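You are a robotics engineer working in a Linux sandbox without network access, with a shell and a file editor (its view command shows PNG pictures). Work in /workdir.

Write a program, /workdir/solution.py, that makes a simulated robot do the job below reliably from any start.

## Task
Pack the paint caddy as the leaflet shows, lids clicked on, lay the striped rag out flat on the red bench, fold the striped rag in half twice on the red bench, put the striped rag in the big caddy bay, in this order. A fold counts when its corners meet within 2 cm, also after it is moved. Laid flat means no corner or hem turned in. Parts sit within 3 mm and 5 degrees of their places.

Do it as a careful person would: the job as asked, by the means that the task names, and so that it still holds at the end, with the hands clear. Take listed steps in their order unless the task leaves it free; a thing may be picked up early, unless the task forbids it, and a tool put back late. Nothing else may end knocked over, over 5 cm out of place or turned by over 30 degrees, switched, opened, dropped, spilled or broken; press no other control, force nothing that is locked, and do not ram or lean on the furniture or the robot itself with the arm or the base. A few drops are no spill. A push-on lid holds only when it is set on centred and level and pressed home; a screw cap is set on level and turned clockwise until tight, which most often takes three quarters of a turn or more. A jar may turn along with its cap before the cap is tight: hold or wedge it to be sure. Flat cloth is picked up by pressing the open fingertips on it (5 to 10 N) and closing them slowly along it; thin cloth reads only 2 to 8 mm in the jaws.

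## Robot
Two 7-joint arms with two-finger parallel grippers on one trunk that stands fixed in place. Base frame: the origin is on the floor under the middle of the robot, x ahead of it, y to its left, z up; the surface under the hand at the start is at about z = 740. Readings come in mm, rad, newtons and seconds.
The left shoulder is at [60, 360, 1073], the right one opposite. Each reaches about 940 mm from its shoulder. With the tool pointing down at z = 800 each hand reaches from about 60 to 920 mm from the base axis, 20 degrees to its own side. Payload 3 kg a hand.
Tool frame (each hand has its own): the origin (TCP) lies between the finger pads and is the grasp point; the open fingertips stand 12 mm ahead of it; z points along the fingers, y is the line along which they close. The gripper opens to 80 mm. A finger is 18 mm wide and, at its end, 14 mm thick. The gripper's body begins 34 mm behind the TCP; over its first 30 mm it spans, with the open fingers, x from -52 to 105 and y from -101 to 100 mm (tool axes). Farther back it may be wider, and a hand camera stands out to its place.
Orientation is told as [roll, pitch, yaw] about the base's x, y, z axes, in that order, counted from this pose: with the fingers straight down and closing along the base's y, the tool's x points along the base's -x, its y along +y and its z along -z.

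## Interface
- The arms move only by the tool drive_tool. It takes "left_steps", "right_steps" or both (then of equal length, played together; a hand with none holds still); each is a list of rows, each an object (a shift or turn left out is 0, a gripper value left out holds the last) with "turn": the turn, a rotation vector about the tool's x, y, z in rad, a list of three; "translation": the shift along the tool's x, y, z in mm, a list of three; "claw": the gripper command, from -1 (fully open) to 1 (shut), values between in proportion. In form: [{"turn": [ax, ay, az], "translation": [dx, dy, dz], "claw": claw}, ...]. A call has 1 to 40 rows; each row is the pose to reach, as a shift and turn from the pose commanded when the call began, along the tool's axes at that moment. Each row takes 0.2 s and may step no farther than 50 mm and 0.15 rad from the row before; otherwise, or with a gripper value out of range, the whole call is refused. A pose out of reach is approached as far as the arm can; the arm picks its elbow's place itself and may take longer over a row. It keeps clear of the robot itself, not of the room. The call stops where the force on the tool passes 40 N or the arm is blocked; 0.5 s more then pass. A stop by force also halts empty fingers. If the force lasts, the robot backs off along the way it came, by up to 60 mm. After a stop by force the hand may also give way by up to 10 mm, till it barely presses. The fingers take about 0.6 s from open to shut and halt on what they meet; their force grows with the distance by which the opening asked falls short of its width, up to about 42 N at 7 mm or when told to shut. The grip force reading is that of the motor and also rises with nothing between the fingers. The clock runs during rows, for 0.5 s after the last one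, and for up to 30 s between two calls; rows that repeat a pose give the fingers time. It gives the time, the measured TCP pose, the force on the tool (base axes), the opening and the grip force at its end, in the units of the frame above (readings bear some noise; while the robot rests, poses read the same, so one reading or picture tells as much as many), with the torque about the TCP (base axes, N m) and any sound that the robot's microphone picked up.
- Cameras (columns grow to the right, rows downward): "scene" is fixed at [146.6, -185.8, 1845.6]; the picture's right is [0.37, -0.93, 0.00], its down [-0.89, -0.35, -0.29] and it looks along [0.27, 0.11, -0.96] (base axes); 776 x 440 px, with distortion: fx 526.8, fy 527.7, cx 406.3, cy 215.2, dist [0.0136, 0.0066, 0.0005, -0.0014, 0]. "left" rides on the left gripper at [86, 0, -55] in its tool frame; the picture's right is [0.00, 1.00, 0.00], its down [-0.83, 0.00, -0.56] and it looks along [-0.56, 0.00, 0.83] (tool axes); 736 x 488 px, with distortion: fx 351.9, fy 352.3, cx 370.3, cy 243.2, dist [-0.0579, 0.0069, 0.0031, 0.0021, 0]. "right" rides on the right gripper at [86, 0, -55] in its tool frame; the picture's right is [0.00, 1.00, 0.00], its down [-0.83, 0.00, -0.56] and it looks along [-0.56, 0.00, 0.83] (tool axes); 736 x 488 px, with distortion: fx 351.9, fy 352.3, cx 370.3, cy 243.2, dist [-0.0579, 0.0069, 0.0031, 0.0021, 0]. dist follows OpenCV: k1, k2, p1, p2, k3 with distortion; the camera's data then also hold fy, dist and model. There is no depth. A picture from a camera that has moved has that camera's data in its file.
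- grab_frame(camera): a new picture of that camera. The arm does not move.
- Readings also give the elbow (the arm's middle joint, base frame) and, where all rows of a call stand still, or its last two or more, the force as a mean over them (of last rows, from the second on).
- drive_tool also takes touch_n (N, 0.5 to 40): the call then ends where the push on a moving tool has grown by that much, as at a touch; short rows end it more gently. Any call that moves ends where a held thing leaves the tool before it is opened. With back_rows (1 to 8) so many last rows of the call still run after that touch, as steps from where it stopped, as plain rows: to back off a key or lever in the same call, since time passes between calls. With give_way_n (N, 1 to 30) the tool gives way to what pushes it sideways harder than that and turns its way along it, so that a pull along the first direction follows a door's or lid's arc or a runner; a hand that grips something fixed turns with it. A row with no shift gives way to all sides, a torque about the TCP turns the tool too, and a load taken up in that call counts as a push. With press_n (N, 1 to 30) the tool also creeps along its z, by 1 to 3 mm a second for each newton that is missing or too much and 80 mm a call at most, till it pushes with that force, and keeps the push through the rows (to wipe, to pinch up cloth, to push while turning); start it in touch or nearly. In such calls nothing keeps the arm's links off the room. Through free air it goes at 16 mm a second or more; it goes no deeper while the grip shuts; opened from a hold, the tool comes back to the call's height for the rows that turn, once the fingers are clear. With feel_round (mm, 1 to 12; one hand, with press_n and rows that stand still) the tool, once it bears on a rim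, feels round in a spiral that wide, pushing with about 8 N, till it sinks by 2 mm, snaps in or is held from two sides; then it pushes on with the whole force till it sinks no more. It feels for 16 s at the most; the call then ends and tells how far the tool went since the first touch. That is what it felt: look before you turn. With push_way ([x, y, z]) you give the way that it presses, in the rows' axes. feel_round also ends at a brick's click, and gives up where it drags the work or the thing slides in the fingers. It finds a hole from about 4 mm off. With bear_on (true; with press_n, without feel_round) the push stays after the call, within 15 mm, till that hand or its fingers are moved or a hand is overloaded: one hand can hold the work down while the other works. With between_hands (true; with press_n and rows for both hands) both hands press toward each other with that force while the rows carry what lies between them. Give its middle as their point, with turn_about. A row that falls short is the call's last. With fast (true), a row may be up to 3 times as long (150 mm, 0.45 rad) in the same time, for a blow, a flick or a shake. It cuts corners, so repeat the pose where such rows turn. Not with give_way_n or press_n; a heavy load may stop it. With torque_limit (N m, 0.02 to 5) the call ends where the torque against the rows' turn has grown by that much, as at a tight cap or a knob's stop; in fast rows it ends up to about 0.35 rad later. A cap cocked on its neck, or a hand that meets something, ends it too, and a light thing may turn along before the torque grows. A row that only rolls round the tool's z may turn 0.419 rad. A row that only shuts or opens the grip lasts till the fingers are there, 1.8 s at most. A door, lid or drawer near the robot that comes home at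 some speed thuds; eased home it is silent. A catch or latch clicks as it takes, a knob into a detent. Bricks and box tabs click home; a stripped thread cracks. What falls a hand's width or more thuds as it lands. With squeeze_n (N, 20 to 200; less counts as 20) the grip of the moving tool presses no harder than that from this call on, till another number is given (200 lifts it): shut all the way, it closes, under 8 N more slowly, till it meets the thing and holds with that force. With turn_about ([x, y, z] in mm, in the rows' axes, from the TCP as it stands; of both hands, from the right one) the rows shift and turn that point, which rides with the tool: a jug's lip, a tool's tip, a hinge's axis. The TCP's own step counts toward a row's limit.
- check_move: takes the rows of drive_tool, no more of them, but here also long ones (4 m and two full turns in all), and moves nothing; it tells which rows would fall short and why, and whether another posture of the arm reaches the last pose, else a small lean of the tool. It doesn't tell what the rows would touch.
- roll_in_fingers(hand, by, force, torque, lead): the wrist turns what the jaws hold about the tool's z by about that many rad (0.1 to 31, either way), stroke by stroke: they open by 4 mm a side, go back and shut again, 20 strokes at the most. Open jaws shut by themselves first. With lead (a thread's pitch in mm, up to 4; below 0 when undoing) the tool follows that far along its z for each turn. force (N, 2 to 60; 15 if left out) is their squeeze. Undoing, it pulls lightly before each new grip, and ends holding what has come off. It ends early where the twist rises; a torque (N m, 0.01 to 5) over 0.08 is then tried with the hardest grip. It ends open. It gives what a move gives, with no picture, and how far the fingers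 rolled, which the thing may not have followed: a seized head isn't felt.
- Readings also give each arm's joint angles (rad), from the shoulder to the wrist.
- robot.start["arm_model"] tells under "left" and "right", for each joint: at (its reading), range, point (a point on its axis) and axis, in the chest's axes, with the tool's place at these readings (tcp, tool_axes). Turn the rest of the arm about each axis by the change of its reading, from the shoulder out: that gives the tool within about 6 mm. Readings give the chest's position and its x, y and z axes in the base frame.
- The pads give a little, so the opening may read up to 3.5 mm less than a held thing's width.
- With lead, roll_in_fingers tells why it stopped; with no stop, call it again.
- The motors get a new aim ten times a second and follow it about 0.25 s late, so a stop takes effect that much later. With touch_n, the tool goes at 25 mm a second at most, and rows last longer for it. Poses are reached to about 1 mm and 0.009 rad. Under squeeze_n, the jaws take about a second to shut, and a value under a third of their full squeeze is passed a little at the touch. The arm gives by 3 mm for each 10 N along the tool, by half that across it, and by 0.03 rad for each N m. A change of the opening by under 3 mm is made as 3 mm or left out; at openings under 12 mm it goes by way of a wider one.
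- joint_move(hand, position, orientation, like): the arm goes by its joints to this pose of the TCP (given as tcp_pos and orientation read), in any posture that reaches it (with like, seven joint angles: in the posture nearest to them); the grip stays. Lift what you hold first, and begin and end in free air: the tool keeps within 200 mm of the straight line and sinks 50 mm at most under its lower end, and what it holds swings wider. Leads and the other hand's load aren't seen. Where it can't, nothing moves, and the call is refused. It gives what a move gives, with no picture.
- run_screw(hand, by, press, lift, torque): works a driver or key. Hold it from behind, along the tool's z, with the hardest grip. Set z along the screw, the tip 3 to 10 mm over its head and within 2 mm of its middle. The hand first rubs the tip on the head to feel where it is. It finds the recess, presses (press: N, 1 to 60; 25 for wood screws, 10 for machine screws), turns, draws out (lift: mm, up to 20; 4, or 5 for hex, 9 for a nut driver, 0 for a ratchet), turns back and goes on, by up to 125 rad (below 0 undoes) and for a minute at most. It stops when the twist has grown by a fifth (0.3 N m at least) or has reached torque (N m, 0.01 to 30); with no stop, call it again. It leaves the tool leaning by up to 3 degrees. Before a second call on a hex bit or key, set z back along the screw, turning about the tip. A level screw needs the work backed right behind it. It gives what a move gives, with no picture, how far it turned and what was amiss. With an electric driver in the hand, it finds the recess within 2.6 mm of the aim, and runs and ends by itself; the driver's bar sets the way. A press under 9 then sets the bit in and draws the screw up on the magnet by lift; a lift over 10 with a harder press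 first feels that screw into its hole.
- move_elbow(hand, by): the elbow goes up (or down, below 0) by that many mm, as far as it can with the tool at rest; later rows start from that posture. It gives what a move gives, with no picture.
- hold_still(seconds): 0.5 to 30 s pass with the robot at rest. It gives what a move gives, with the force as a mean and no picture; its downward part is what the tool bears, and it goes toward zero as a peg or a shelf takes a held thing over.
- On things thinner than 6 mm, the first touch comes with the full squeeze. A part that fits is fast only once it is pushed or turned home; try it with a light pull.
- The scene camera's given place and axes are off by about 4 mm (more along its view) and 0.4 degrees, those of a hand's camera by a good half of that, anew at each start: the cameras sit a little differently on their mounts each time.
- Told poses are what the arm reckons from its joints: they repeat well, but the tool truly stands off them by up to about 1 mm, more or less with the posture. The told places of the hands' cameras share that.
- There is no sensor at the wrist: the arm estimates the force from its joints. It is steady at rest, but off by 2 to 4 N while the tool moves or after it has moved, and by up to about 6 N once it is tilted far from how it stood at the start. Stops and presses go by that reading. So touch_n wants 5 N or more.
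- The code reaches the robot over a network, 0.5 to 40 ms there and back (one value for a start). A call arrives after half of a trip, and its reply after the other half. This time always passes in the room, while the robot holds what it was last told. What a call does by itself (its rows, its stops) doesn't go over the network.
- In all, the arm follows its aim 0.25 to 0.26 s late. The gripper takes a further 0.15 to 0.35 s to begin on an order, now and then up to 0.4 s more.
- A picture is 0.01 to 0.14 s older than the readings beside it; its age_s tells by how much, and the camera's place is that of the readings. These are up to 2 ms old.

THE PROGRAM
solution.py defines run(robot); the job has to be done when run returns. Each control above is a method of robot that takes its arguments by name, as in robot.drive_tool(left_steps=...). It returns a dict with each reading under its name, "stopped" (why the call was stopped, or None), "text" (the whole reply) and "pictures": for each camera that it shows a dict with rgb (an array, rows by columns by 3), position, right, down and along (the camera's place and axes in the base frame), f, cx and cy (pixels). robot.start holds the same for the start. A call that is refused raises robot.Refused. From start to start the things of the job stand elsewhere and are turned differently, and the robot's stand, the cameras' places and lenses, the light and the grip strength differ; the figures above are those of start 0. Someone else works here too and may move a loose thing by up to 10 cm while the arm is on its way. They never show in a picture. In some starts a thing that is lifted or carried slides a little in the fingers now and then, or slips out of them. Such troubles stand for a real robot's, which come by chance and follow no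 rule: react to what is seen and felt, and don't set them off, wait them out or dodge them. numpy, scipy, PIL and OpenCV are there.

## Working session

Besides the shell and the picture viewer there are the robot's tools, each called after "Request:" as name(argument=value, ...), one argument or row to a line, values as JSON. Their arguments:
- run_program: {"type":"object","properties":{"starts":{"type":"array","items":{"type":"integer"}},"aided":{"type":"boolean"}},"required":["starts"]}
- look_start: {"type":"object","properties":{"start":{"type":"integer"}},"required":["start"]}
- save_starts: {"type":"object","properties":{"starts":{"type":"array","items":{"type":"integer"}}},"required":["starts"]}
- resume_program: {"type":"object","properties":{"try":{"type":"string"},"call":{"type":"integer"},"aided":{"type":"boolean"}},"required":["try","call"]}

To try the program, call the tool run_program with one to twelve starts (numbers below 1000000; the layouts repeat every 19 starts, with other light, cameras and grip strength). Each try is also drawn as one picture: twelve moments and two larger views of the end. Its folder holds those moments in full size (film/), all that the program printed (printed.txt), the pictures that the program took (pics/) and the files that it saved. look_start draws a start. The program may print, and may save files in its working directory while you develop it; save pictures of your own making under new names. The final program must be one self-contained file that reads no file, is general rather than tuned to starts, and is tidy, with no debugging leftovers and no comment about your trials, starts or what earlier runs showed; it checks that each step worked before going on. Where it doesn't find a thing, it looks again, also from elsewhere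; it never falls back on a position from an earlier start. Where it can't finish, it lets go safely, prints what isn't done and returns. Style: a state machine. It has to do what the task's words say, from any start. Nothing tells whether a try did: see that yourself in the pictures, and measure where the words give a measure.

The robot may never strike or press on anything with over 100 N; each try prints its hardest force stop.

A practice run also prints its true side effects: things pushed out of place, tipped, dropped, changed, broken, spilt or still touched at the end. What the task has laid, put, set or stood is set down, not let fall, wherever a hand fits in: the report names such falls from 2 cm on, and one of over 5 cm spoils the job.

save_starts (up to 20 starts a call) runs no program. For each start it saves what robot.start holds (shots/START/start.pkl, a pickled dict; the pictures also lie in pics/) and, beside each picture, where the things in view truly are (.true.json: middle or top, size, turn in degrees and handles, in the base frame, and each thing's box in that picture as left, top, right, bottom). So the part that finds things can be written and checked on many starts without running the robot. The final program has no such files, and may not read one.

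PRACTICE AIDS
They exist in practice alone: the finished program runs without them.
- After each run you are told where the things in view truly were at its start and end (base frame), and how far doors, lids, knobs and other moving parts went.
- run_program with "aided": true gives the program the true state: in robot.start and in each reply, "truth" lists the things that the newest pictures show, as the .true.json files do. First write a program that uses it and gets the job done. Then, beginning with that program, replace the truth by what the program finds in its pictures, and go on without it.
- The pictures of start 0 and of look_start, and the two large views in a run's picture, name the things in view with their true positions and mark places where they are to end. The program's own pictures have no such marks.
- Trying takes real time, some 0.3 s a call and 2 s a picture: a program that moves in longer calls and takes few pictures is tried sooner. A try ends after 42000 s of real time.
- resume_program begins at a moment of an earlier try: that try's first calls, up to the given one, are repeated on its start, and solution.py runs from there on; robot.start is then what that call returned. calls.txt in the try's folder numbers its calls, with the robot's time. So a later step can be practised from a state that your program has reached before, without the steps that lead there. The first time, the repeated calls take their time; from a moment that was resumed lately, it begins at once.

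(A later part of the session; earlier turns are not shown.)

```bash
cd /workdir; cat /tmp/dh.txt; grep -n -B4 "^Setback in \(READ_RAG\|HANG_RAG: the move\|SPAN_RAG: the move\)" data/061_start{191,196,200,203}/printed.txt | grep -v " pic " | cut -c14-330; grep -E "^(== (SPREAD|SMOOTH|HANG|SPAN|FOLD)|QUAD 0|RAG (lifted|gone|ironed)|Setback)" data/061_start200/printed.txt | cut -c1-130 | sed 's/\.0//g' | head -50
```

```text
t191/printed.txt-642-  #525 t=785.3 r=0.6 L3 [425.8, 456.5, 779.8] o[0.021, 0.005, -1.677] F[-0.4, 0.2, -1.3] w44.1 R3 [393.3, 115.3, 781.4] o[-0.019, -0.002, 1.463] F[0.6, -1.6, 1.0] w43.7  
t191/printed.txt-643-  #526 t=786.7 r=1.3 L2 [426.0, 455.9, 757.3] o[0.021, 0.005, -1.677] F[0.1, -0.3, -1.4] w44.1 R2 [393.6, 115.3, 759.8] o[-0.021, -0.002, 1.463] F[-0.5, -0.7, 1.2] w43.7 {'touch_n': 10} 
t191/printed.txt-644-  #527 t=787.8 r=2.2 L3 [426.6, 456.0, 753.2] o[0.023, 0.006, -1.677] F[-3.9, -0.9, 8.8] w43.9 R3 [393.5, 115.0, 754.5] o[-0.021, -0.002, 1.463] F[-0.4, -0.9, 0.8] w43.7 {'press_n': 8.0} 
t191/printed.txt-645-  #528 t=789.6 r=5.0 L14 [427.1, 455.8, 753.4] o[0.026, 0.0, -1.677] F[-1.3, 0.0, -1.0] w38.9 R14 [394.4, 115.6, 753.6] o[-0.012, -0.004, 1.456] F[-0.7, -1.1, 0.6] w36.8 {'press_n': 8.0} ['stops so far: 1, the hardest at 53 N', 'stopped in row 5 (left hand): the force on the tool passed its limi
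t191/printed.txt:646:Setback in READ_RAG: the move was stopped (stopped in row 5 (left hand): the force on the tool passed its limit at 53 N (the readings are from after the stop); the commanded pose is now the measured one)

t191/printed.txt-661-  #540 t=809.1 r=0.8 L3 [425.7, 455.2, 780.5] o[0.017, -0.002, -1.677] F[-0.6, 0.3, -1.6] w43.9 R3 [392.4, 115.3, 780.2] o[-0.024, 0.002, 1.462] F[0.4, -1.7, -0.2] w43.7  ['stops so far: 1, the hardest at 53 N']
t191/printed.txt-662-  #541 t=810.5 r=1.9 L2 [425.1, 455.6, 758.5] o[0.019, -0.002, -1.675] F[-2.0, -0.3, -1.2] w43.9 R2 [393.0, 115.4, 759.1] o[-0.024, 0.002, 1.462] F[1.2, -1.3, 0.4] w43.7 {'touch_n': 10} ['stops so far: 1, the hardest at 53 N']
t191/printed.txt-663-  #542 t=811.6 r=3.6 L3 [426.3, 455.9, 753.1] o[0.024, 0.0, -1.675] F[-1.7, -2.1, 6.4] w43.7 R3 [393.3, 116.0, 753.3] o[-0.023, -0.004, 1.462] F[0.6, -2.0, 8.6] w43.7 {'press_n': 8.0} ['stops so far: 1, the hardest at 53 N']
t191/printed.txt-664-  #543 t=813.8 r=7.8 L14 [426.6, 455.9, 753.5] o[0.028, 0.0, -1.675] F[0.0, -1.0, -2.0] w27.7 R14 [393.2, 116.0, 753.2] o[-0.016, -0.005, 1.471] F[0.3, -1.0, 1.7] w27.1 {'press_n': 8.0} ['stops so far: 2, the hardest at 53 N', 'stopped in row 7 (left hand): the force on the tool passed its limit
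t191/printed.txt:665:Setback in READ_RAG: the move was stopped (stopped in row 7 (left hand): the force on the tool passed its limit at 52 N (the readings are from after the stop); the commanded pose is now the measured one)

t196/printed.txt-825-  #673 t=1083.4 r=1.6 L3 [372.1, 464.5, 781.4] o[0.012, 0.001, -1.607] F[0.5, 0.0, -0.7] w44.0 R3 [353.3, 59.6, 779.9] o[-0.021, 0.002, 1.535] F[0.8, 0.5, -1.3] w44.0  
t196/printed.txt-826-  #674 t=1084.9 r=3.4 L2 [372.5, 464.3, 758.8] o[0.012, 0.002, -1.609] F[1.5, -1.2, -1.2] w44.0 R2 [353.3, 60.1, 758.6] o[-0.019, 0.002, 1.535] F[0.0, 2.5, 0.3] w44.0 {'touch_n': 10} 
t196/printed.txt-827-  #675 t=1086.0 r=5.6 L3 [372.9, 464.7, 753.5] o[0.017, 0.004, -1.609] F[-0.6, -1.5, 7.2] w43.8 R3 [353.6, 59.9, 754.0] o[-0.016, -0.004, 1.536] F[-0.8, -0.2, 6.7] w44.0 {'press_n': 8.0} 
t196/printed.txt-828-  #676 t=1087.9 r=11.4 L14 [372.2, 464.7, 753.4] o[0.026, 0.0, -1.602] F[1.0, -3.0, -1.0] w38.8 R14 [352.8, 60.1, 754.4] o[-0.021, -0.002, 1.534] F[1.1, 0.8, 0.7] w37.8 {'press_n': 8.0} ['stops so far: 1, the hardest at 47 N', 'stopped in row 5 (left hand): the force on the tool passed its limit
t196/printed.txt:829:Setback in READ_RAG: the move was stopped (stopped in row 5 (left hand): the force on the tool passed its limit at 47 N (the readings are from after the stop); the commanded pose is now the measured one)

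t196/printed.txt-848-  #692 t=1114.6 r=1.6 L3 [372.6, 466.5, 780.3] o[0.021, -0.002, -1.609] F[0.3, -1.1, -0.1] w43.8 R3 [354.9, 60.9, 780.2] o[-0.017, 0.0, 1.532] F[0.4, 2.0, -1.1] w43.8  ['stops so far: 1, the hardest at 47 N']
t196/printed.txt-849-  #693 t=1116.1 r=3.4 L2 [372.3, 466.5, 758.2] o[0.021, -0.002, -1.609] F[1.7, -1.1, -1.0] w43.8 R2 [355.0, 61.1, 758.9] o[-0.017, 0.0, 1.532] F[1.6, -0.4, 0.3] w43.8 {'touch_n': 10} ['stops so far: 1, the hardest at 47 N']
t196/printed.txt-850-  #694 t=1117.3 r=5.8 L3 [373.0, 466.0, 753.6] o[0.023, -0.002, -1.609] F[0.8, 0.2, 1.3] w43.8 R3 [355.7, 61.9, 754.1] o[-0.017, -0.005, 1.536] F[-0.2, -1.7, 9.9] w44.0 {'press_n': 8.0} ['stops so far: 1, the hardest at 47 N']
t196/printed.txt-851-  #695 t=1118.2 r=3.3 L14 [372.9, 465.8, 753.7] o[0.023, -0.002, -1.609] F[0.8, -2.0, 1.9] w44.0 R14 [355.6, 62.4, 754.9] o[-0.017, -0.003, 1.538] F[-0.2, 1.1, 0.6] w43.8 {'press_n': 8.0} ['stops so far: 2, the hardest at 47 N', 'stopped in row 2 (left hand): the force on the tool passed its lim
t196/printed.txt:852:Setback in READ_RAG: the move was stopped (stopped in row 2 (left hand): the force on the tool passed its limit at 45 N (the readings are from after the stop); the commanded pose is now the measured one)

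t200/printed.txt-929-  #784 t=1342.7 r=1.1 L3 [380.6, 474.1, 780.9] o[-0.017, 0.004, -1.098] F[-1.1, -0.8, 0.5] w44.0 R3 [547.3, 155.5, 781.1] o[0.015, -0.002, 2.039] F[2.5, -1.7, 0.4] w44.0  ['stops so far: 1, the hardest at 40 N']
t200/printed.txt-930-  #785 t=1344.1 r=1.8 L2 [379.9, 474.6, 757.8] o[-0.019, 0.004, -1.096] F[-0.8, -0.6, 2.3] w44.0 R2 [546.4, 154.8, 758.9] o[0.015, -0.002, 2.039] F[1.5, -1.3, 0.4] w44.0 {'touch_n': 10} ['stops so far: 1, the hardest at 40 N']
t200/printed.txt-931-  #786 t=1345.2 r=3.2 L3 [379.7, 474.3, 754.5] o[-0.017, 0.003, -1.098] F[-0.7, 0.1, 3.0] w44.0 R3 [547.1, 155.5, 753.9] o[0.019, -0.002, 2.038] F[1.9, -2.6, 8.1] w44.4 {'press_n': 8.0} ['stops so far: 1, the hardest at 40 N']
t200/printed.txt-932-  #787 t=1347.0 r=5.8 L14 [379.0, 474.2, 753.5] o[-0.026, 0.002, -1.105] F[-1.3, -0.7, 1.5] w30.0 R14 [546.6, 156.2, 754.2] o[0.021, -0.002, 2.038] F[1.2, -1.0, 2.3] w39.2 {'press_n': 8.0} ['stops so far: 2, the hardest at 50 N', 'stopped in row 5 (left hand): the force on the tool passed its li
t200/printed.txt:933:Setback in READ_RAG: the move was stopped (stopped in row 5 (left hand): the force on the tool passed its limit at 50 N (the readings are from after the stop); the commanded pose is now the measured one)

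t200/printed.txt-952-  #803 t=1373.7 r=1.4 L3 [370.6, 481.9, 780.7] o[-0.014, 0.0, -1.082] F[-1.0, 0.3, 2.7] w44.0 R3 [549.2, 156.6, 781.1] o[0.023, 0.0, 2.065] F[1.6, -1.4, 0.9] w43.7  ['stops so far: 2, the hardest at 50 N']
t200/printed.txt-953-  #804 t=1375.1 r=1.9 L2 [369.9, 481.6, 758.7] o[-0.012, 0.0, -1.082] F[0.0, 0.3, 1.5] w44.0 R2 [549.1, 157.0, 758.5] o[0.023, 0.0, 2.065] F[2.5, -2.0, 1.2] w43.7 {'touch_n': 10} ['stops so far: 2, the hardest at 50 N']
t200/printed.txt-954-  #805 t=1376.2 r=3.2 L3 [369.9, 481.8, 754.9] o[-0.014, 0.0, -1.082] F[0.7, 0.7, 2.1] w44.0 R3 [549.6, 156.8, 753.9] o[0.024, 0.0, 2.065] F[1.3, -1.2, 4.9] w43.7 {'press_n': 8.0} ['stops so far: 2, the hardest at 50 N']
t200/printed.txt-955-  #806 t=1378.2 r=6.9 L14 [369.9, 481.7, 754.6] o[-0.026, 0.0, -1.077] F[-1.2, -0.5, 3.0] w38.5 R14 [549.6, 157.0, 754.3] o[0.019, -0.005, 2.056] F[1.3, -1.5, 1.5] w38.9 {'press_n': 8.0} ['stops so far: 3, the hardest at 53 N', 'stopped in row 5 (left hand): the force on the tool passed its limi
t200/printed.txt:956:Setback in READ_RAG: the move was stopped (stopped in row 5 (left hand): the force on the tool passed its limit at 53 N (the readings are from after the stop); the commanded pose is now the measured one)

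t200/printed.txt-975-  #822 t=1402.2 r=0.9 L3 [370.4, 482.0, 779.5] o[-0.014, 0.0, -1.082] F[-1.9, -0.3, 2.7] w44.0 R3 [549.7, 157.3, 780.6] o[0.023, -0.002, 2.06] F[1.7, -0.6, 1.1] w43.7  ['stops so far: 3, the hardest at 53 N']
t200/printed.txt-976-  #823 t=1403.6 r=1.6 L2 [370.8, 482.2, 757.4] o[-0.014, 0.0, -1.082] F[-0.2, 0.1, 1.6] w44.0 R2 [549.4, 157.3, 758.0] o[0.024, -0.002, 2.06] F[1.8, -0.9, 1.4] w43.7 {'touch_n': 10} ['stops so far: 3, the hardest at 53 N']
t200/printed.txt-977-  #824 t=1404.7 r=2.4 L3 [370.5, 482.4, 753.9] o[-0.014, 0.0, -1.082] F[0.0, 1.4, 1.0] w44.0 R3 [549.0, 157.1, 754.2] o[0.024, -0.002, 2.06] F[2.0, -1.0, 3.9] w43.7 {'press_n': 8.0} ['stops so far: 3, the hardest at 53 N']
t200/printed.txt-978-  #825 t=1408.2 r=11.7 L14 [367.2, 480.4, 753.8] o[-0.028, 0.0, -1.08] F[-1.6, 0.5, 3.8] w17.4 R14 [546.5, 156.0, 754.8] o[0.019, 0.002, 2.065] F[2.5, -2.1, 1.9] w9.2 {'press_n': 8.0} ['stops so far: 4, the hardest at 63 N', 'stopped in row 10 (left hand): the force on the tool passed its limit 
t200/printed.txt:979:Setback in READ_RAG: the move was stopped (stopped in row 10 (left hand): the force on the tool passed its limit at 63 N (the readings are from after the stop); the commanded pose is now the measured one)

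t200/printed.txt-999-  #841 t=1432.0 r=1.0 L4 [331.6, 488.7, 780.2] o[0.003, -0.297, -2.358] F[-1.2, 2.3, 1.7] w40.0  ['stops so far: 4, the hardest at 63 N']
t200/printed.txt-1000-  #842 t=1433.4 r=3.0 L2 [332.2, 489.2, 758.6] o[0.001, -0.297, -2.358] F[-0.4, 1.1, 0.4] w40.0 {'touch_n': 10} ['stops so far: 4, the hardest at 63 N']
t200/printed.txt-1001-  #843 t=1434.5 r=3.4 L3 [331.3, 488.2, 756.4] o[0.01, -0.295, -2.36] F[-0.5, -0.3, 2.3] w40.0 {'press_n': 8.0} ['stops so far: 4, the hardest at 63 N']
t200/printed.txt-1002-  #844 t=1435.3 r=2.7 L11 [331.7, 488.3, 756.3] o[0.009, -0.299, -2.362] F[-0.8, 0.7, 2.7] w40.0 {'press_n': 8.0} ['stops so far: 5, the hardest at 63 N', 'stopped in row 2 (left hand): the force on the tool passed its limit at 60 N (the readings are from after the stop); the commanded pose is 
t200/printed.txt:1003:Setback in HANG_RAG: the move was stopped (stopped in row 2 (left hand): the force on the tool passed its limit at 60 N (the readings are from after the stop); the commanded pose is now the measured one)

t200/printed.txt-1021-  #859 t=1459.0 r=0.8 L3 [360.9, 475.1, 779.8] o[-0.018, 0.0, -1.049] F[-1.2, 1.2, 0.9] w44.0 R3 [547.3, 157.3, 780.8] o[0.025, -0.002, 2.084] F[1.8, -1.3, 1.7] w44.0  ['stops so far: 5, the hardest at 63 N']
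t200/printed.txt-1022-  #860 t=1460.4 r=1.5 L2 [361.2, 475.6, 757.9] o[-0.018, 0.0, -1.049] F[-0.9, 0.4, 1.4] w44.0 R2 [547.7, 156.8, 758.2] o[0.025, -0.002, 2.084] F[1.4, -1.1, 0.7] w44.0 {'touch_n': 10} ['stops so far: 5, the hardest at 63 N']
t200/printed.txt-1023-  #861 t=1461.5 r=2.3 L3 [361.1, 475.6, 754.3] o[-0.018, 0.0, -1.05] F[-1.2, 0.2, 2.1] w44.0 R3 [547.5, 157.5, 753.9] o[0.025, -0.002, 2.084] F[0.9, -3.3, 7.2] w44.0 {'press_n': 8.0} ['stops so far: 5, the hardest at 63 N']
t200/printed.txt-1024-  #862 t=1464.1 r=8.1 L14 [359.7, 475.1, 753.7] o[-0.022, 0.004, -1.056] F[0.4, 0.7, 1.9] w22.6 R14 [547.0, 157.4, 754.7] o[0.022, -0.007, 2.086] F[1.4, -1.6, 0.7] w19.6 {'press_n': 8.0} ['stops so far: 6, the hardest at 63 N', 'stopped in row 8 (left hand): the force on the tool passed its lim
t200/printed.txt:1025:Setback in READ_RAG: the move was stopped (stopped in row 8 (left hand): the force on the tool passed its limit at 52 N (the readings are from after the stop); the commanded pose is now the measured one)
Setback in SET_DOWN: the move was stopped (stopped in row 5 (left hand): the held thing left the tool; the commanded pose is now t
Setback in SEARCH: a hand fell short of its aim
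QUAD 0 False [[242, 285], [165, 84]] [10, 14, 11, 19] 0.909 [39, 34, 16, 18]  lifts 0
== HANG_RAG  474
== SPAN_RAG  626
QUAD 0 False [[356, 224], [227, 232]] [11, 1, 15, 49] 1.174 [14, 16, 33, 30]  lifts 2
== SPREAD_RAG  870
RAG lifted 200 [[1, -204, 290], [-4, -194, 54], [-13, 221, 23], [-1, 215, 289]] 0.15 308 w [3, 3] # 305
Setback in SPREAD_RAG: the rag's edge does not come taut
QUAD 0 False [[321, 343], [177, 119]] [33, 4, 17, 19] 0.895 [91, 16, 23, 72]  lifts 4
== HANG_RAG  1077
== SPAN_RAG  1270
QUAD 0 False [[284, 409], [196, 236]] [40, 6, 17, 1] 0.909 [33, 18, 11, 12]  lifts 6
== SPREAD_RAG  1506
Setback in SPREAD_RAG: the rag is not in the left hand
QUAD 0 False [[239, 239], [110, 140]] [18, 12, 1, 2] 0.964 [18, 44, 14, 16]  lifts 8
== HANG_RAG  1672
== HANG_RAG  1872
== SPAN_RAG  2059
QUAD 0 False [[408, 430], [270, 238]] [27, 122, 95, 6] 0.687 [62, 22, 20, 13]  lifts 11
== SPREAD_RAG  2294
RAG lifted 200 [[14, -238, 141], [28, -193, 263], [0, 212, 290], [-24, 165, 39]] 0.21 311 w [2.6, 2.6] # 434
Setback in SPREAD_RAG: the rag's edge does not come taut
QUAD 0 False [[343, 327], [118, 115]] [16, 4, 25, 24] 0.92 [49, 16, 51, 68]  lifts 13
== SPREAD_RAG  2549
RAG lifted 159 [[-18, 204, 268], [-28, 155, 225], [-2, -149, 312], [4, -138, 223]] 0.25 319 w [3.3, 3.3] # 463
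Setback in SPREAD_RAG: the rag's edge does not come taut
QUAD 0 False [[285, 237], [179, 173]] [26, 76, 28, 36] 0.801 [28, 60, 62, 64]  lifts 15
== HANG_RAG  2712
== HANG_RAG  2883
== SPAN_RAG  3049
QUAD 0 False [[447, 343], [165, 237]] [9, 5, 14, 42] 0.902 [15, 16, 56, 11]  lifts 18
== SPREAD_RAG  3240
RAG lifted 199 [[0, -220, 70], [3, -187, 288], [-4, 210, 309], [-47, 195, 29]] 0.18 318 w [10, 3] # 538
Setback in SPREAD_RAG: the rag's edge does not come taut
QUAD 0 False [[362, 389], [147, 108]] [10, 1, 30, 37] 0.894 [20, 24, 20, 40]  lifts 20
== SPREAD_RAG  3455
RAG lifted 175 [[0, 184, 293], [34, 174, 238], [73, -156, 251], [1, -79, 250]] 0.2 325 w [5.2, 4.1] # 567
RAG gone [[664, 416, 6], [652, 384, 1], [596, -3, 10], [614, 143, 4]] 0.36 46 w [40.3, 40] # 578
QUAD 0 False [[424, 406], [135, 138]] [46, 52, 15, 12] 0.834 [16, 13, 55, 18]  lifts 21
== SPREAD_RAG  3684
RAG lifted 194 [[1, 200, 300], [-2, 181, 287], [-3, -210, 307], [0, -69, 258]] 0.22 323 w [4.8, 10] # 597
RAG gone [[689, 433, 29], [672, 408, 3], [581, 20, 28], [625, 163, 18]] 0.25 45 w [40, 40.3] # 608
QUAD 0 False [[451, 421], [106, 65]] [1, 56, 13, 4] 0.858 [16, 10, 58, 12]  lifts 22
== SPREAD_RAG  3920
RAG lifted 203 [[-14, 221, 250], [0, 153, 135], [-9, -212, 317], [-5, -76, 247]] 0.22 322 w [3, 1.9] # 626
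Setback in SPREAD_RAG: the rag's edge does not come taut
QUAD 0 False [[250, 317], [222, 175]] [20, 85, 4, 61] 0.759 [56, 72, 21, 115]  lifts 24
== HANG_RAG  4090
== SPAN_RAG  4214
```

```bash
cd /workdir; cat parts/30_cell.py
```

```text
# ---------------------------------------------------------------- the workplace

class State(enum.Enum):
    SURVEY = enum.auto()
    CHOOSE = enum.auto()
    SEARCH = enum.auto()
    NUDGE = enum.auto()
    PICK = enum.auto()
    SET_DOWN = enum.auto()
    SEAT_POT = enum.auto()
    FIT_LID = enum.auto()
    LAY_BRUSH = enum.auto()
    TRIM_BRUSH = enum.auto()
    CHECK_CADDY = enum.auto()
    READ_RAG = enum.auto()
    HANG_RAG = enum.auto()
    SPAN_RAG = enum.auto()
    SPREAD_RAG = enum.auto()
    SMOOTH_RAG = enum.auto()
    FOLD_ONCE = enum.auto()
    FOLD_TWICE = enum.auto()
    UNCURL_RAG = enum.auto()
    TURN_RAG = enum.auto()
    STOW_RAG = enum.auto()
    CENTRE_RAG = enum.auto()
    CHECK_BAY = enum.auto()
    RECOVER = enum.auto()
    GIVE_UP = enum.auto()
    DONE = enum.auto()


BENCH_HALF = np.array([350.0, 625.0])
BARE = (BENCH, RED)
NOT_BARE = votes(set(range(HIDDEN)) - set(BARE))
BENCH_PATTERN = [(border(*(BENCH_HALF + gap), 30), votes(BARE) if gap < 0 else NOT_BARE, 1.0) for gap in (-14, -4, 4, 14)]
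# The leaflet's frame: the origin is the middle of its lower edge, and it leans back along x.
PAPER = votes((WHITE, WOOD))
LEAFLET_PATTERN = [(patch(4, 16, -204, 204, 2, 24), PAPER, 3.0), (patch(60, 180, -200, 200, 3, 10), PAPER, 2.0),
                   (patch(-14, -5, -204, 204, 2, 24), votes(BARE), 3.0),
                   (patch(4, 60, -218, 218, 5, 2), votes(BARE), 1.5)]
LEAFLET_SLOPE, LEAFLET_TOP = 1.9, BENCH_Z + 265
LEAFLET_POINTS = np.array([(x, y, min(BENCH_Z + 10 + LEAFLET_SLOPE * x, LEAFLET_TOP))
                           for x, y in patch(0, 195, -210, 210, 14, 22)])
CADDY_POINTS = np.array([at(xy, CADDY_TOP) for xy in np.vstack(
    [border(139, 164, 36), patch(-139, 139, -112, -26, 28, 7)])])
OVERVIEWS = [{"left": ((572, 150, 1180), (0, 0.75, 0)), "right": ((586, -380, 1184), (0, 0.8, 0))},
             {"left": ((570, 360, 1180), (0, 0.4, 0)), "right": ((510, -220, 1180), (0, 0.4, 0))},
             {"left": ((668, 450, 1126), (-0.3, 0.55, 0)), "right": ((460, -80, 1150), (0.3, 0.6, 0))}]
PARKING = {"left": (np.array([400.0, 680.0, 1000.0]), attitude(0.5)),
           "right": (np.array([560.0, -400.0, 1070.0]), attitude(0.0, 0.35, 0.45))}


class Workplace:
    """The robot, and what it has found out about the bench and the things on it."""

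    def __init__(self, robot):
        self.robot = robot
        self.arms = Arms(robot)
        self.mounts, self.gains, self.doubts = {}, {}, 0
        self.bench = self.caddy = self.leaflet = None
        self.things = {}
        self.packed = set()
        self.busy = []
        self.grid = Grid((620, 0), 760, 4.0)
        self.bare = np.zeros(self.grid.xy.shape[:2], bool)
        self.clutter = np.zeros((0, 3))

    def look(self, hand):
        picture = self.robot.grab_frame(camera=hand)["pictures"][hand]
        if hand not in self.gains:
            self.gains[hand] = white_balance(picture["rgb"])
        return View(picture, self.arms.width(hand), self.mounts.get(hand, np.zeros(6)), self.gains[hand])

    def look_at(self, hand, target, distance, axes):
        """Point the hand's camera at a place from this distance and take a picture."""
        place = target - axes @ (CAMERA_PLACE + distance * CAMERA_AXES[2])
        outward = unit(at(place - SHOULDER[hand], 0))
        for _ in range(60):
            span = stretch(hand, place, axes)
            if WRIST_NEAR + 15 < span < WRIST_FAR - 10 and clearance(place, axes, JAW, self.obstacles()) > 25:
                break
            place = place + (8 * outward if span <= WRIST_NEAR + 15 else 3 * UP - 8 * outward)
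        self.go(hand, place, axes, opening=JAW)
        return self.look(hand)

    def overview(self, number):
        """A picture from each hand, high above the bench; each number gives other points of view."""
        rounds, index = divmod(number, len(OVERVIEWS))
        aside = 25.0 * min(rounds, 1) * heading(math.pi + 1.2 * math.sin(2.4 * rounds))
        self.arms.travel({hand: self.way(hand, place + at(aside, 0), attitude(*turn))
                          for hand, (place, turn) in OVERVIEWS[index].items()}, opening=JAW)
        return [self.look(hand) for hand in HANDS]

    def goal(self, name):
        """A pot, a lid or the brush where the leaflet shows it."""
        kind, paint = name
        spot, z = {"pot": (HOLES.get(paint), CADDY_FLOOR + 31), "lid": (HOLES.get(paint), CADDY_FLOOR + 60),
                   "brush": (SLOT_MIDDLE, SLOT_FLOOR + BRUSH_THICK / 2)}[kind]
        return Thing(kind, paint, at(placed(self.caddy, spot), z), turned(UP * self.caddy[2]))

    def ground(self, xy):
        """Height of what a thing at this place stands on."""
        local = within(self.caddy, xy[:2])
        if (abs(local) > CADDY_HALF).any():
            return BENCH_Z
        return CADDY_FLOOR if (abs(local - BAY_MIDDLE) < BAY_HALF).all() else CADDY_TOP

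    def on_bench(self, points, margin):
        return (abs(within(self.bench, points)[..., :2]) < BENCH_HALF - margin).all(axis=-1)

    def beside_caddy(self, points):
        """Distance of points from the caddy's sides."""
        return np.linalg.norm(np.maximum(abs(within(self.caddy, points)[..., :2]) - CADDY_HALF, 0), axis=-1)

    def beside_leaflet(self, points):
        local = within(self.leaflet, points)[..., :2] - (100, 0)
        return np.linalg.norm(np.maximum(abs(local) - (100, 210), 0), axis=-1)

    def room(self, points):
        """Distance of points from the bench's edges, the caddy and the leaflet."""
        inside = (BENCH_HALF - abs(within(self.bench, points)[..., :2])).min(axis=-1)
        return np.min([inside, self.beside_caddy(points), self.beside_leaflet(points)], axis=0)

    def above_furniture(self, points):
        """How well points in space keep clear of the caddy and the leaflet."""
        height = points[..., 2]
        before = (height - BENCH_Z - 10) / LEAFLET_SLOPE - within(self.leaflet, points)[..., 0]
        leaflet = np.max([self.beside_leaflet(points), before, height - LEAFLET_TOP], axis=0) - 11
        return np.minimum(leaflet, np.maximum(self.beside_caddy(points), 2 * (height - CADDY_TOP)))

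    def obstacles(self, without=None):
        parts = [self.clutter, np.array([[0.0, 0.0, 0.0]])]
        parts += [thing.outline() for name, thing in self.things.items() if name != without]
        parts += [self.goal(name).outline() for name in self.packed if name != without]
        parts += [placed(pose, points) for pose, points in ((self.caddy, CADDY_POINTS), (self.leaflet, LEAFLET_POINTS))
                  if pose is not None]
        return np.vstack(parts)

    def lifted(self, place, axes, opening):
        """The lowest place above this one at which the hand is clear of everything."""
        points = self.obstacles()
        while clearance(place, axes, opening, points) < 6:
            place = place + 2 * UP
        return place

    def way(self, hand, place, axes, load=None):
        """The lowest route on which the hand and its load pass over everything."""
        points = self.obstacles(load.name if load else None)
        start = self.arms.aim[hand][0]
        floor = BENCH_Z + 60 if norm((place - start)[:2]) > 15 else BENCH_Z
        for height in np.arange(max(min(start[2], place[2]), floor), BENCH_Z + 330, 10).tolist() + [BENCH_Z + 330]:
            route = self.arms.route(hand, place, axes, height)
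            poses = [(p + share * (q - p), a @ turned(share * turn_between(a, b)))
                     for (p, a), (q, b) in zip(route, route[1:-1]) for share in (0.0, 0.25, 0.5, 0.75, 1.0)]
            if all(self._passes(*pose, points, load) for pose in poses):
                break
        return route

    @staticmethod
    def _passes(place, axes, points, load):
        points = points[(abs(points - place)[:, :2] < 230).all(axis=1) & (points[:, 2] > place[2] - 130)]
        if load is not None:
            shape = load.carried(place, axes).outline()
            low, high = shape.min(axis=0) - (20, 20, 16), shape.max(axis=0) + (20, 20, 1e3)
            if low[2] < BENCH_Z + 10 or ((points > low) & (points < high)).all(axis=1).any():
                return False
        return not len(points) or min(clearance(place, axes, gap, points) for gap in (0, JAW)) > 24

    def go(self, hand, place, axes, load=None, opening=None):
        """Take a hand to a pose while the other one, unless it holds the rag, gets out of its way."""
        routes = {hand: self.way(hand, place, axes, load)}
        other = OTHER[hand]
        aside, facing = PARKING[other]
        aside = aside + (0, SIDE[other] * max(420 - SIDE[other] * (aside - place)[1], 0), 0)
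        if other not in self.busy and norm(self.arms.aim[other][0] - aside) > 20:
            routes[other] = self.way(other, aside, facing)
        self.arms.travel(routes, opening={hand: opening})

    def find_furniture(self, views):
        """Find the bench, the caddy and the leaflet, and blank out the last two; true if all are known."""
        if self.bench is None:
            bench, score = match_pattern(views, BENCH_PATTERN, BENCH_Z, (650, 0), 300,
                                         np.radians(np.arange(-16, 16.1, 1)), 4.0)
            if score < 0.2:
                return False
            self.bench = bench
        caddy, score = max((find_pattern([view], CADDY_PATTERN, CADDY_TOP, self.bench, 520) for view in views[1::2]),
                           key=lambda found: found[1])
        if score < 0.45:
            return False
        self.caddy = caddy
        for view in views:
            self.hide_caddy(view)
        if self.leaflet is None:
            leaflet, score = match_pattern(views, LEAFLET_PATTERN, BENCH_Z, self.bench, 520,
                                           self.bench[2] + np.radians(np.arange(-40, 40.1, 2)), 4.0)
            if score < 0.3 or not self.on_bench(placed(leaflet, (100, 0)), 60):
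                return False
            self.leaflet = leaflet
        for view in views:
            self.hide_leaflet(view)
        return True

    def hide_caddy(self, view):
        view.hide(placed(self.caddy, [at(xy, z) for xy in border(*CADDY_HALF, 6) for z in (BENCH_Z, CADDY_TOP)]))

    def hide_leaflet(self, view):
        view.hide(placed(self.leaflet, np.vstack([LEAFLET_POINTS, np.minimum(LEAFLET_POINTS, BENCH_Z)])))

    def find_caddy_from_above(self):
        """Look down into the big bay and note where the caddy is; gives the picture."""
        for distance in (330, 430):
            view = self.look_at("right", at(placed(self.caddy, BAY_MIDDLE + (50, 0)), CADDY_FLOOR), distance,
                                attitude(self.caddy[2], 0.5))
            pose, score = find_pattern([view], CADDY_PATTERN, CADDY_TOP, self.caddy, 130)
            if score > 0.3:
                self.caddy = fit_edges(view, pose, CADDY_EDGES)[0]
                return view
        raise Setback("the caddy is not to be seen")

    def calibrate_camera(self, hand):
        """Find how the hand's camera sits on its mount by looking at the caddy from several sides."""
        target = at(placed(self.caddy, (-20, -50 if hand == "right" else 20)), CADDY_TOP)
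        outward = bearing(target - SHOULDER[hand])
        stands = {"right": ((0.8, 0.35, 330), (0.0, 0.0, 240), (-0.8, 0.35, 300)),
                  "left": ((0.6, 0.0, 400), (0.0, -0.2, 330), (-0.6, 0.0, 400))}[hand]
        views = [self.look_at(hand, target, distance + 25 * self.doubts, attitude(outward + yaw, pitch))
                 for yaw, pitch, distance in stands]
        mount, caddy, agreement = max((calibrate(views, self.caddy, depth) for depth in range(-12, 13, 6)),
                                      key=lambda fit: fit[2])
        if agreement < (0.76 if hand == "right" else 0.58) - 0.08 * self.doubts or norm(mount[:3]) > 22:
            self.doubts += 1
            raise Setback(f"the {hand} camera's pictures of the caddy disagree")
        self.mounts[hand] = mount
        if hand == "right":
            self.caddy = caddy

    def confirm_caddy(self, view, load=None):
        """Refine the caddy's pose in a close picture; false if it is not where it was."""
        blockers = [self.goal(name) for name in self.packed] + ([load] if load else [])
        pose, support, agreement = fit_edges(view, self.caddy, CADDY_EDGES, [b for b in blockers if b.kind in SIZES])
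        needed = (0, 21) if load and load.kind == "brush" else (8, 30)
        if (support < needed).any() or agreement < 0.55 or norm((pose - self.caddy)[:2]) > 6:
            return False
        if support[0] > 15:
            self.caddy = pose
        return True

    def map_bench(self, views):
        """Note where the bench is bare, and take whatever else lies on it for a heap of cloth."""
        cells = self.grid.level(BENCH_Z)
        seen = np.array([view.classes_at(cells) for view in views])
        usable = self.on_bench(cells, 8) & (self.beside_caddy(cells) > 6) & (self.beside_leaflet(cells) > 6)
        self.bare = np.isin(seen, BARE).any(axis=0)
        for thing in self.things.values():
            index = np.round((thing.outline()[:, 1::-1] - self.grid.origin[::-1]) / self.grid.cell).astype(np.int32)
            under = cv2.fillConvexPoly(np.zeros(self.bare.shape, np.uint8), cv2.convexHull(index), 1)
            self.bare |= ndimage.binary_dilation(under, iterations=2)
        heap = ndimage.binary_opening(usable & ~self.bare & (seen != HIDDEN).any(axis=0), iterations=4)
        blobs, count = ndimage.label(heap)
        pale = ndimage.sum_labels((seen == WHITE).any(axis=0), blobs, np.arange(count + 1)) * self.grid.cell ** 2
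        heap &= pale[blobs] > 4000
        depth = ndimage.distance_transform_edt(heap) * self.grid.cell
        self.clutter = np.dstack([self.grid.xy, BENCH_Z + np.minimum(8 + 1.6 * depth, 65)])[::2, ::2][heap[::2, ::2]]
        self.bare = usable & ~heap & (seen != HIDDEN).any(axis=0)

    def retreat(self):
        """Lift the free hands clear, and bring an arm that is stuck or cramped back to an easy posture."""
        arms = self.arms
        for hand in sorted(set(HANDS) - set(self.busy), key=lambda h: -arms.place(h)[2]):
            for outward in (0, 40):
                place = arms.aim[hand][0]
                apart = at(place - arms.aim[OTHER[hand]][0], 0)
                clear = at(place + unit(apart) * np.clip(290 - norm(apart), 0, 50), max(place[2], BENCH_Z + 170))
                with contextlib.suppress(Setback):
                    if norm(clear - place) > 1:
                        arms.move(hand, clear + outward * unit(at(place - SHOULDER[hand], 0)))
                    break
        for hand in HANDS:
            if hand not in self.busy and arms.is_cramped(hand) and arms.place(hand)[2] > BENCH_Z + 75:
                with contextlib.suppress(self.robot.Refused):
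                    arms.unwind(hand, *PARKING[hand])
```

```bash
cd /workdir; ls; wc -l parts/*; cat /tmp/dh.txt | tail -5; ls -la data/hems.pkl; cat dev/v061.py; cat dev/build.sh
```

```text
data
dev
parts
pics
runs
shots
solution.py
start0
view
   235 parts/10_motion.py
   531 parts/20_sight.py
   284 parts/30_cell.py
   602 parts/40_pack.py
   178 parts/45_cloth.py
   724 parts/50_rag.py
    54 parts/90_main.py
  2608 total
104

real	1m10.024s
user	1m13.868s
sys	0m6.167s
-rw-r--r-- 1 agent agent 428571616 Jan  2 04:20 data/hems.pkl

CAP = 5400
_sh_iron = _sh
def _old_stroke(self, lane, grips, inset, onward):
    arms, height, outer = self.arms, PINCH_Z + 4.5 * self.folds, widened(grips, 2 * (inset - 16))
    first = [(70, height + 55, 0), (70, height, 0), (4, height, 0), (4, height + 35, 0)] * (self.folds - 1)
    self.follow(along(widened(outer, -40), lane, -1, first)
                + along(widened(outer, -30), lane, -1, [(70, height + 50, 0), (70, height, 0)])
                + along(outer, lane, -1, [(12, height, 0), (12, height - 3 * self.folds, 0)]), speed=80, opening=0)
    arms.jaws(HANDS, [0] * 3, press_n=5)
    self.follow([shifted(arms.aim, np.zeros(3), 75 * UP)], speed=120)
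def _sh(self, *a):
    if self.folds == 2:
        self.site.robot.f2 = getattr(self.site.robot, 'f2', self.site.robot.layout) + 1
        print('RAG finish', ('iron', 'stroke')[self.site.robot.f2 % 3 == 0])
        if self.site.robot.f2 % 3 == 0: return _old_stroke(self, *a)
    return _sh_iron(self, *a)
_un = Folder.uncurl_rag
def _uncurl(self):
    fr = between(self.corners[0], self.corners[3])
    T(self.site, 'curled', fr, None); r = _un(self); T(self.site, 'uncurled', fr, 'left')
    return r
Folder.uncurl_rag = _uncurl
def bayframe(site): return subframe(site.caddy, 0, 0, -math.pi / 2)
_dab = Folder.dab
def _dab2(self, hand, place):
    if hand == 'right': T(self.site, 'laid', bayframe(self.site), 'right')
    _dab(self, hand, place)
Folder.dab = _dab2
_tc = Folder.take_crease
def _take(self, frame, length):
    r = _tc(self, frame, length); T(self.site, f'taken {r[0]:.0f}/{r[1]:.0f}', bayframe(self.site), 'right')
    return r
Folder.take_crease = _take
_st = Folder.stow_rag
def _stow(self):
    site = self.site
    T(site, 'staged', bayframe(site), None)
    return _st(self)
Folder.stow_rag = _stow
_cb = Folder.check_bay
def _bay(self):
    r = _cb(self)
    if r is State.DONE:
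        site = self.site
        T(site, 'bay', bayframe(site), None)
        c = np.array(site.robot.truth['striped rag']['own_corners'], float)[:, :2].mean(axis=0)
        for yaw, pitch, roll, d in [(0.0, 0.6, 0, 200), (0.8, -0.1, 0, 200)]:
            site.look_at('right', at(c, 750), d, attitude(yaw, pitch, roll)); print('CLOSE bay', site.robot.n)
        if _tm.time() - site.robot.t0 < CAP - 1000:
            print('RAG again'); self.folds = 0
            return _cb(self)
    return r
Folder.check_bay = _bay
_ir = Folder.iron
def _iron(self, poses, outward):
    _ir(self, poses, outward)
    if len(poses) == 1: print('RAG ironed', list(poses), np.round(outward, 2).tolist(), [p[0].round().tolist() for p in poses.values()])
Folder.iron = _iron
#!/bin/bash
cd /workdir; cat parts/*.py dev/spy.py "$@" dev/tail.py > solution.py; python3 -c "import ast;ast.parse(open('/workdir/solution.py').read())" && wc -l solution.py
```

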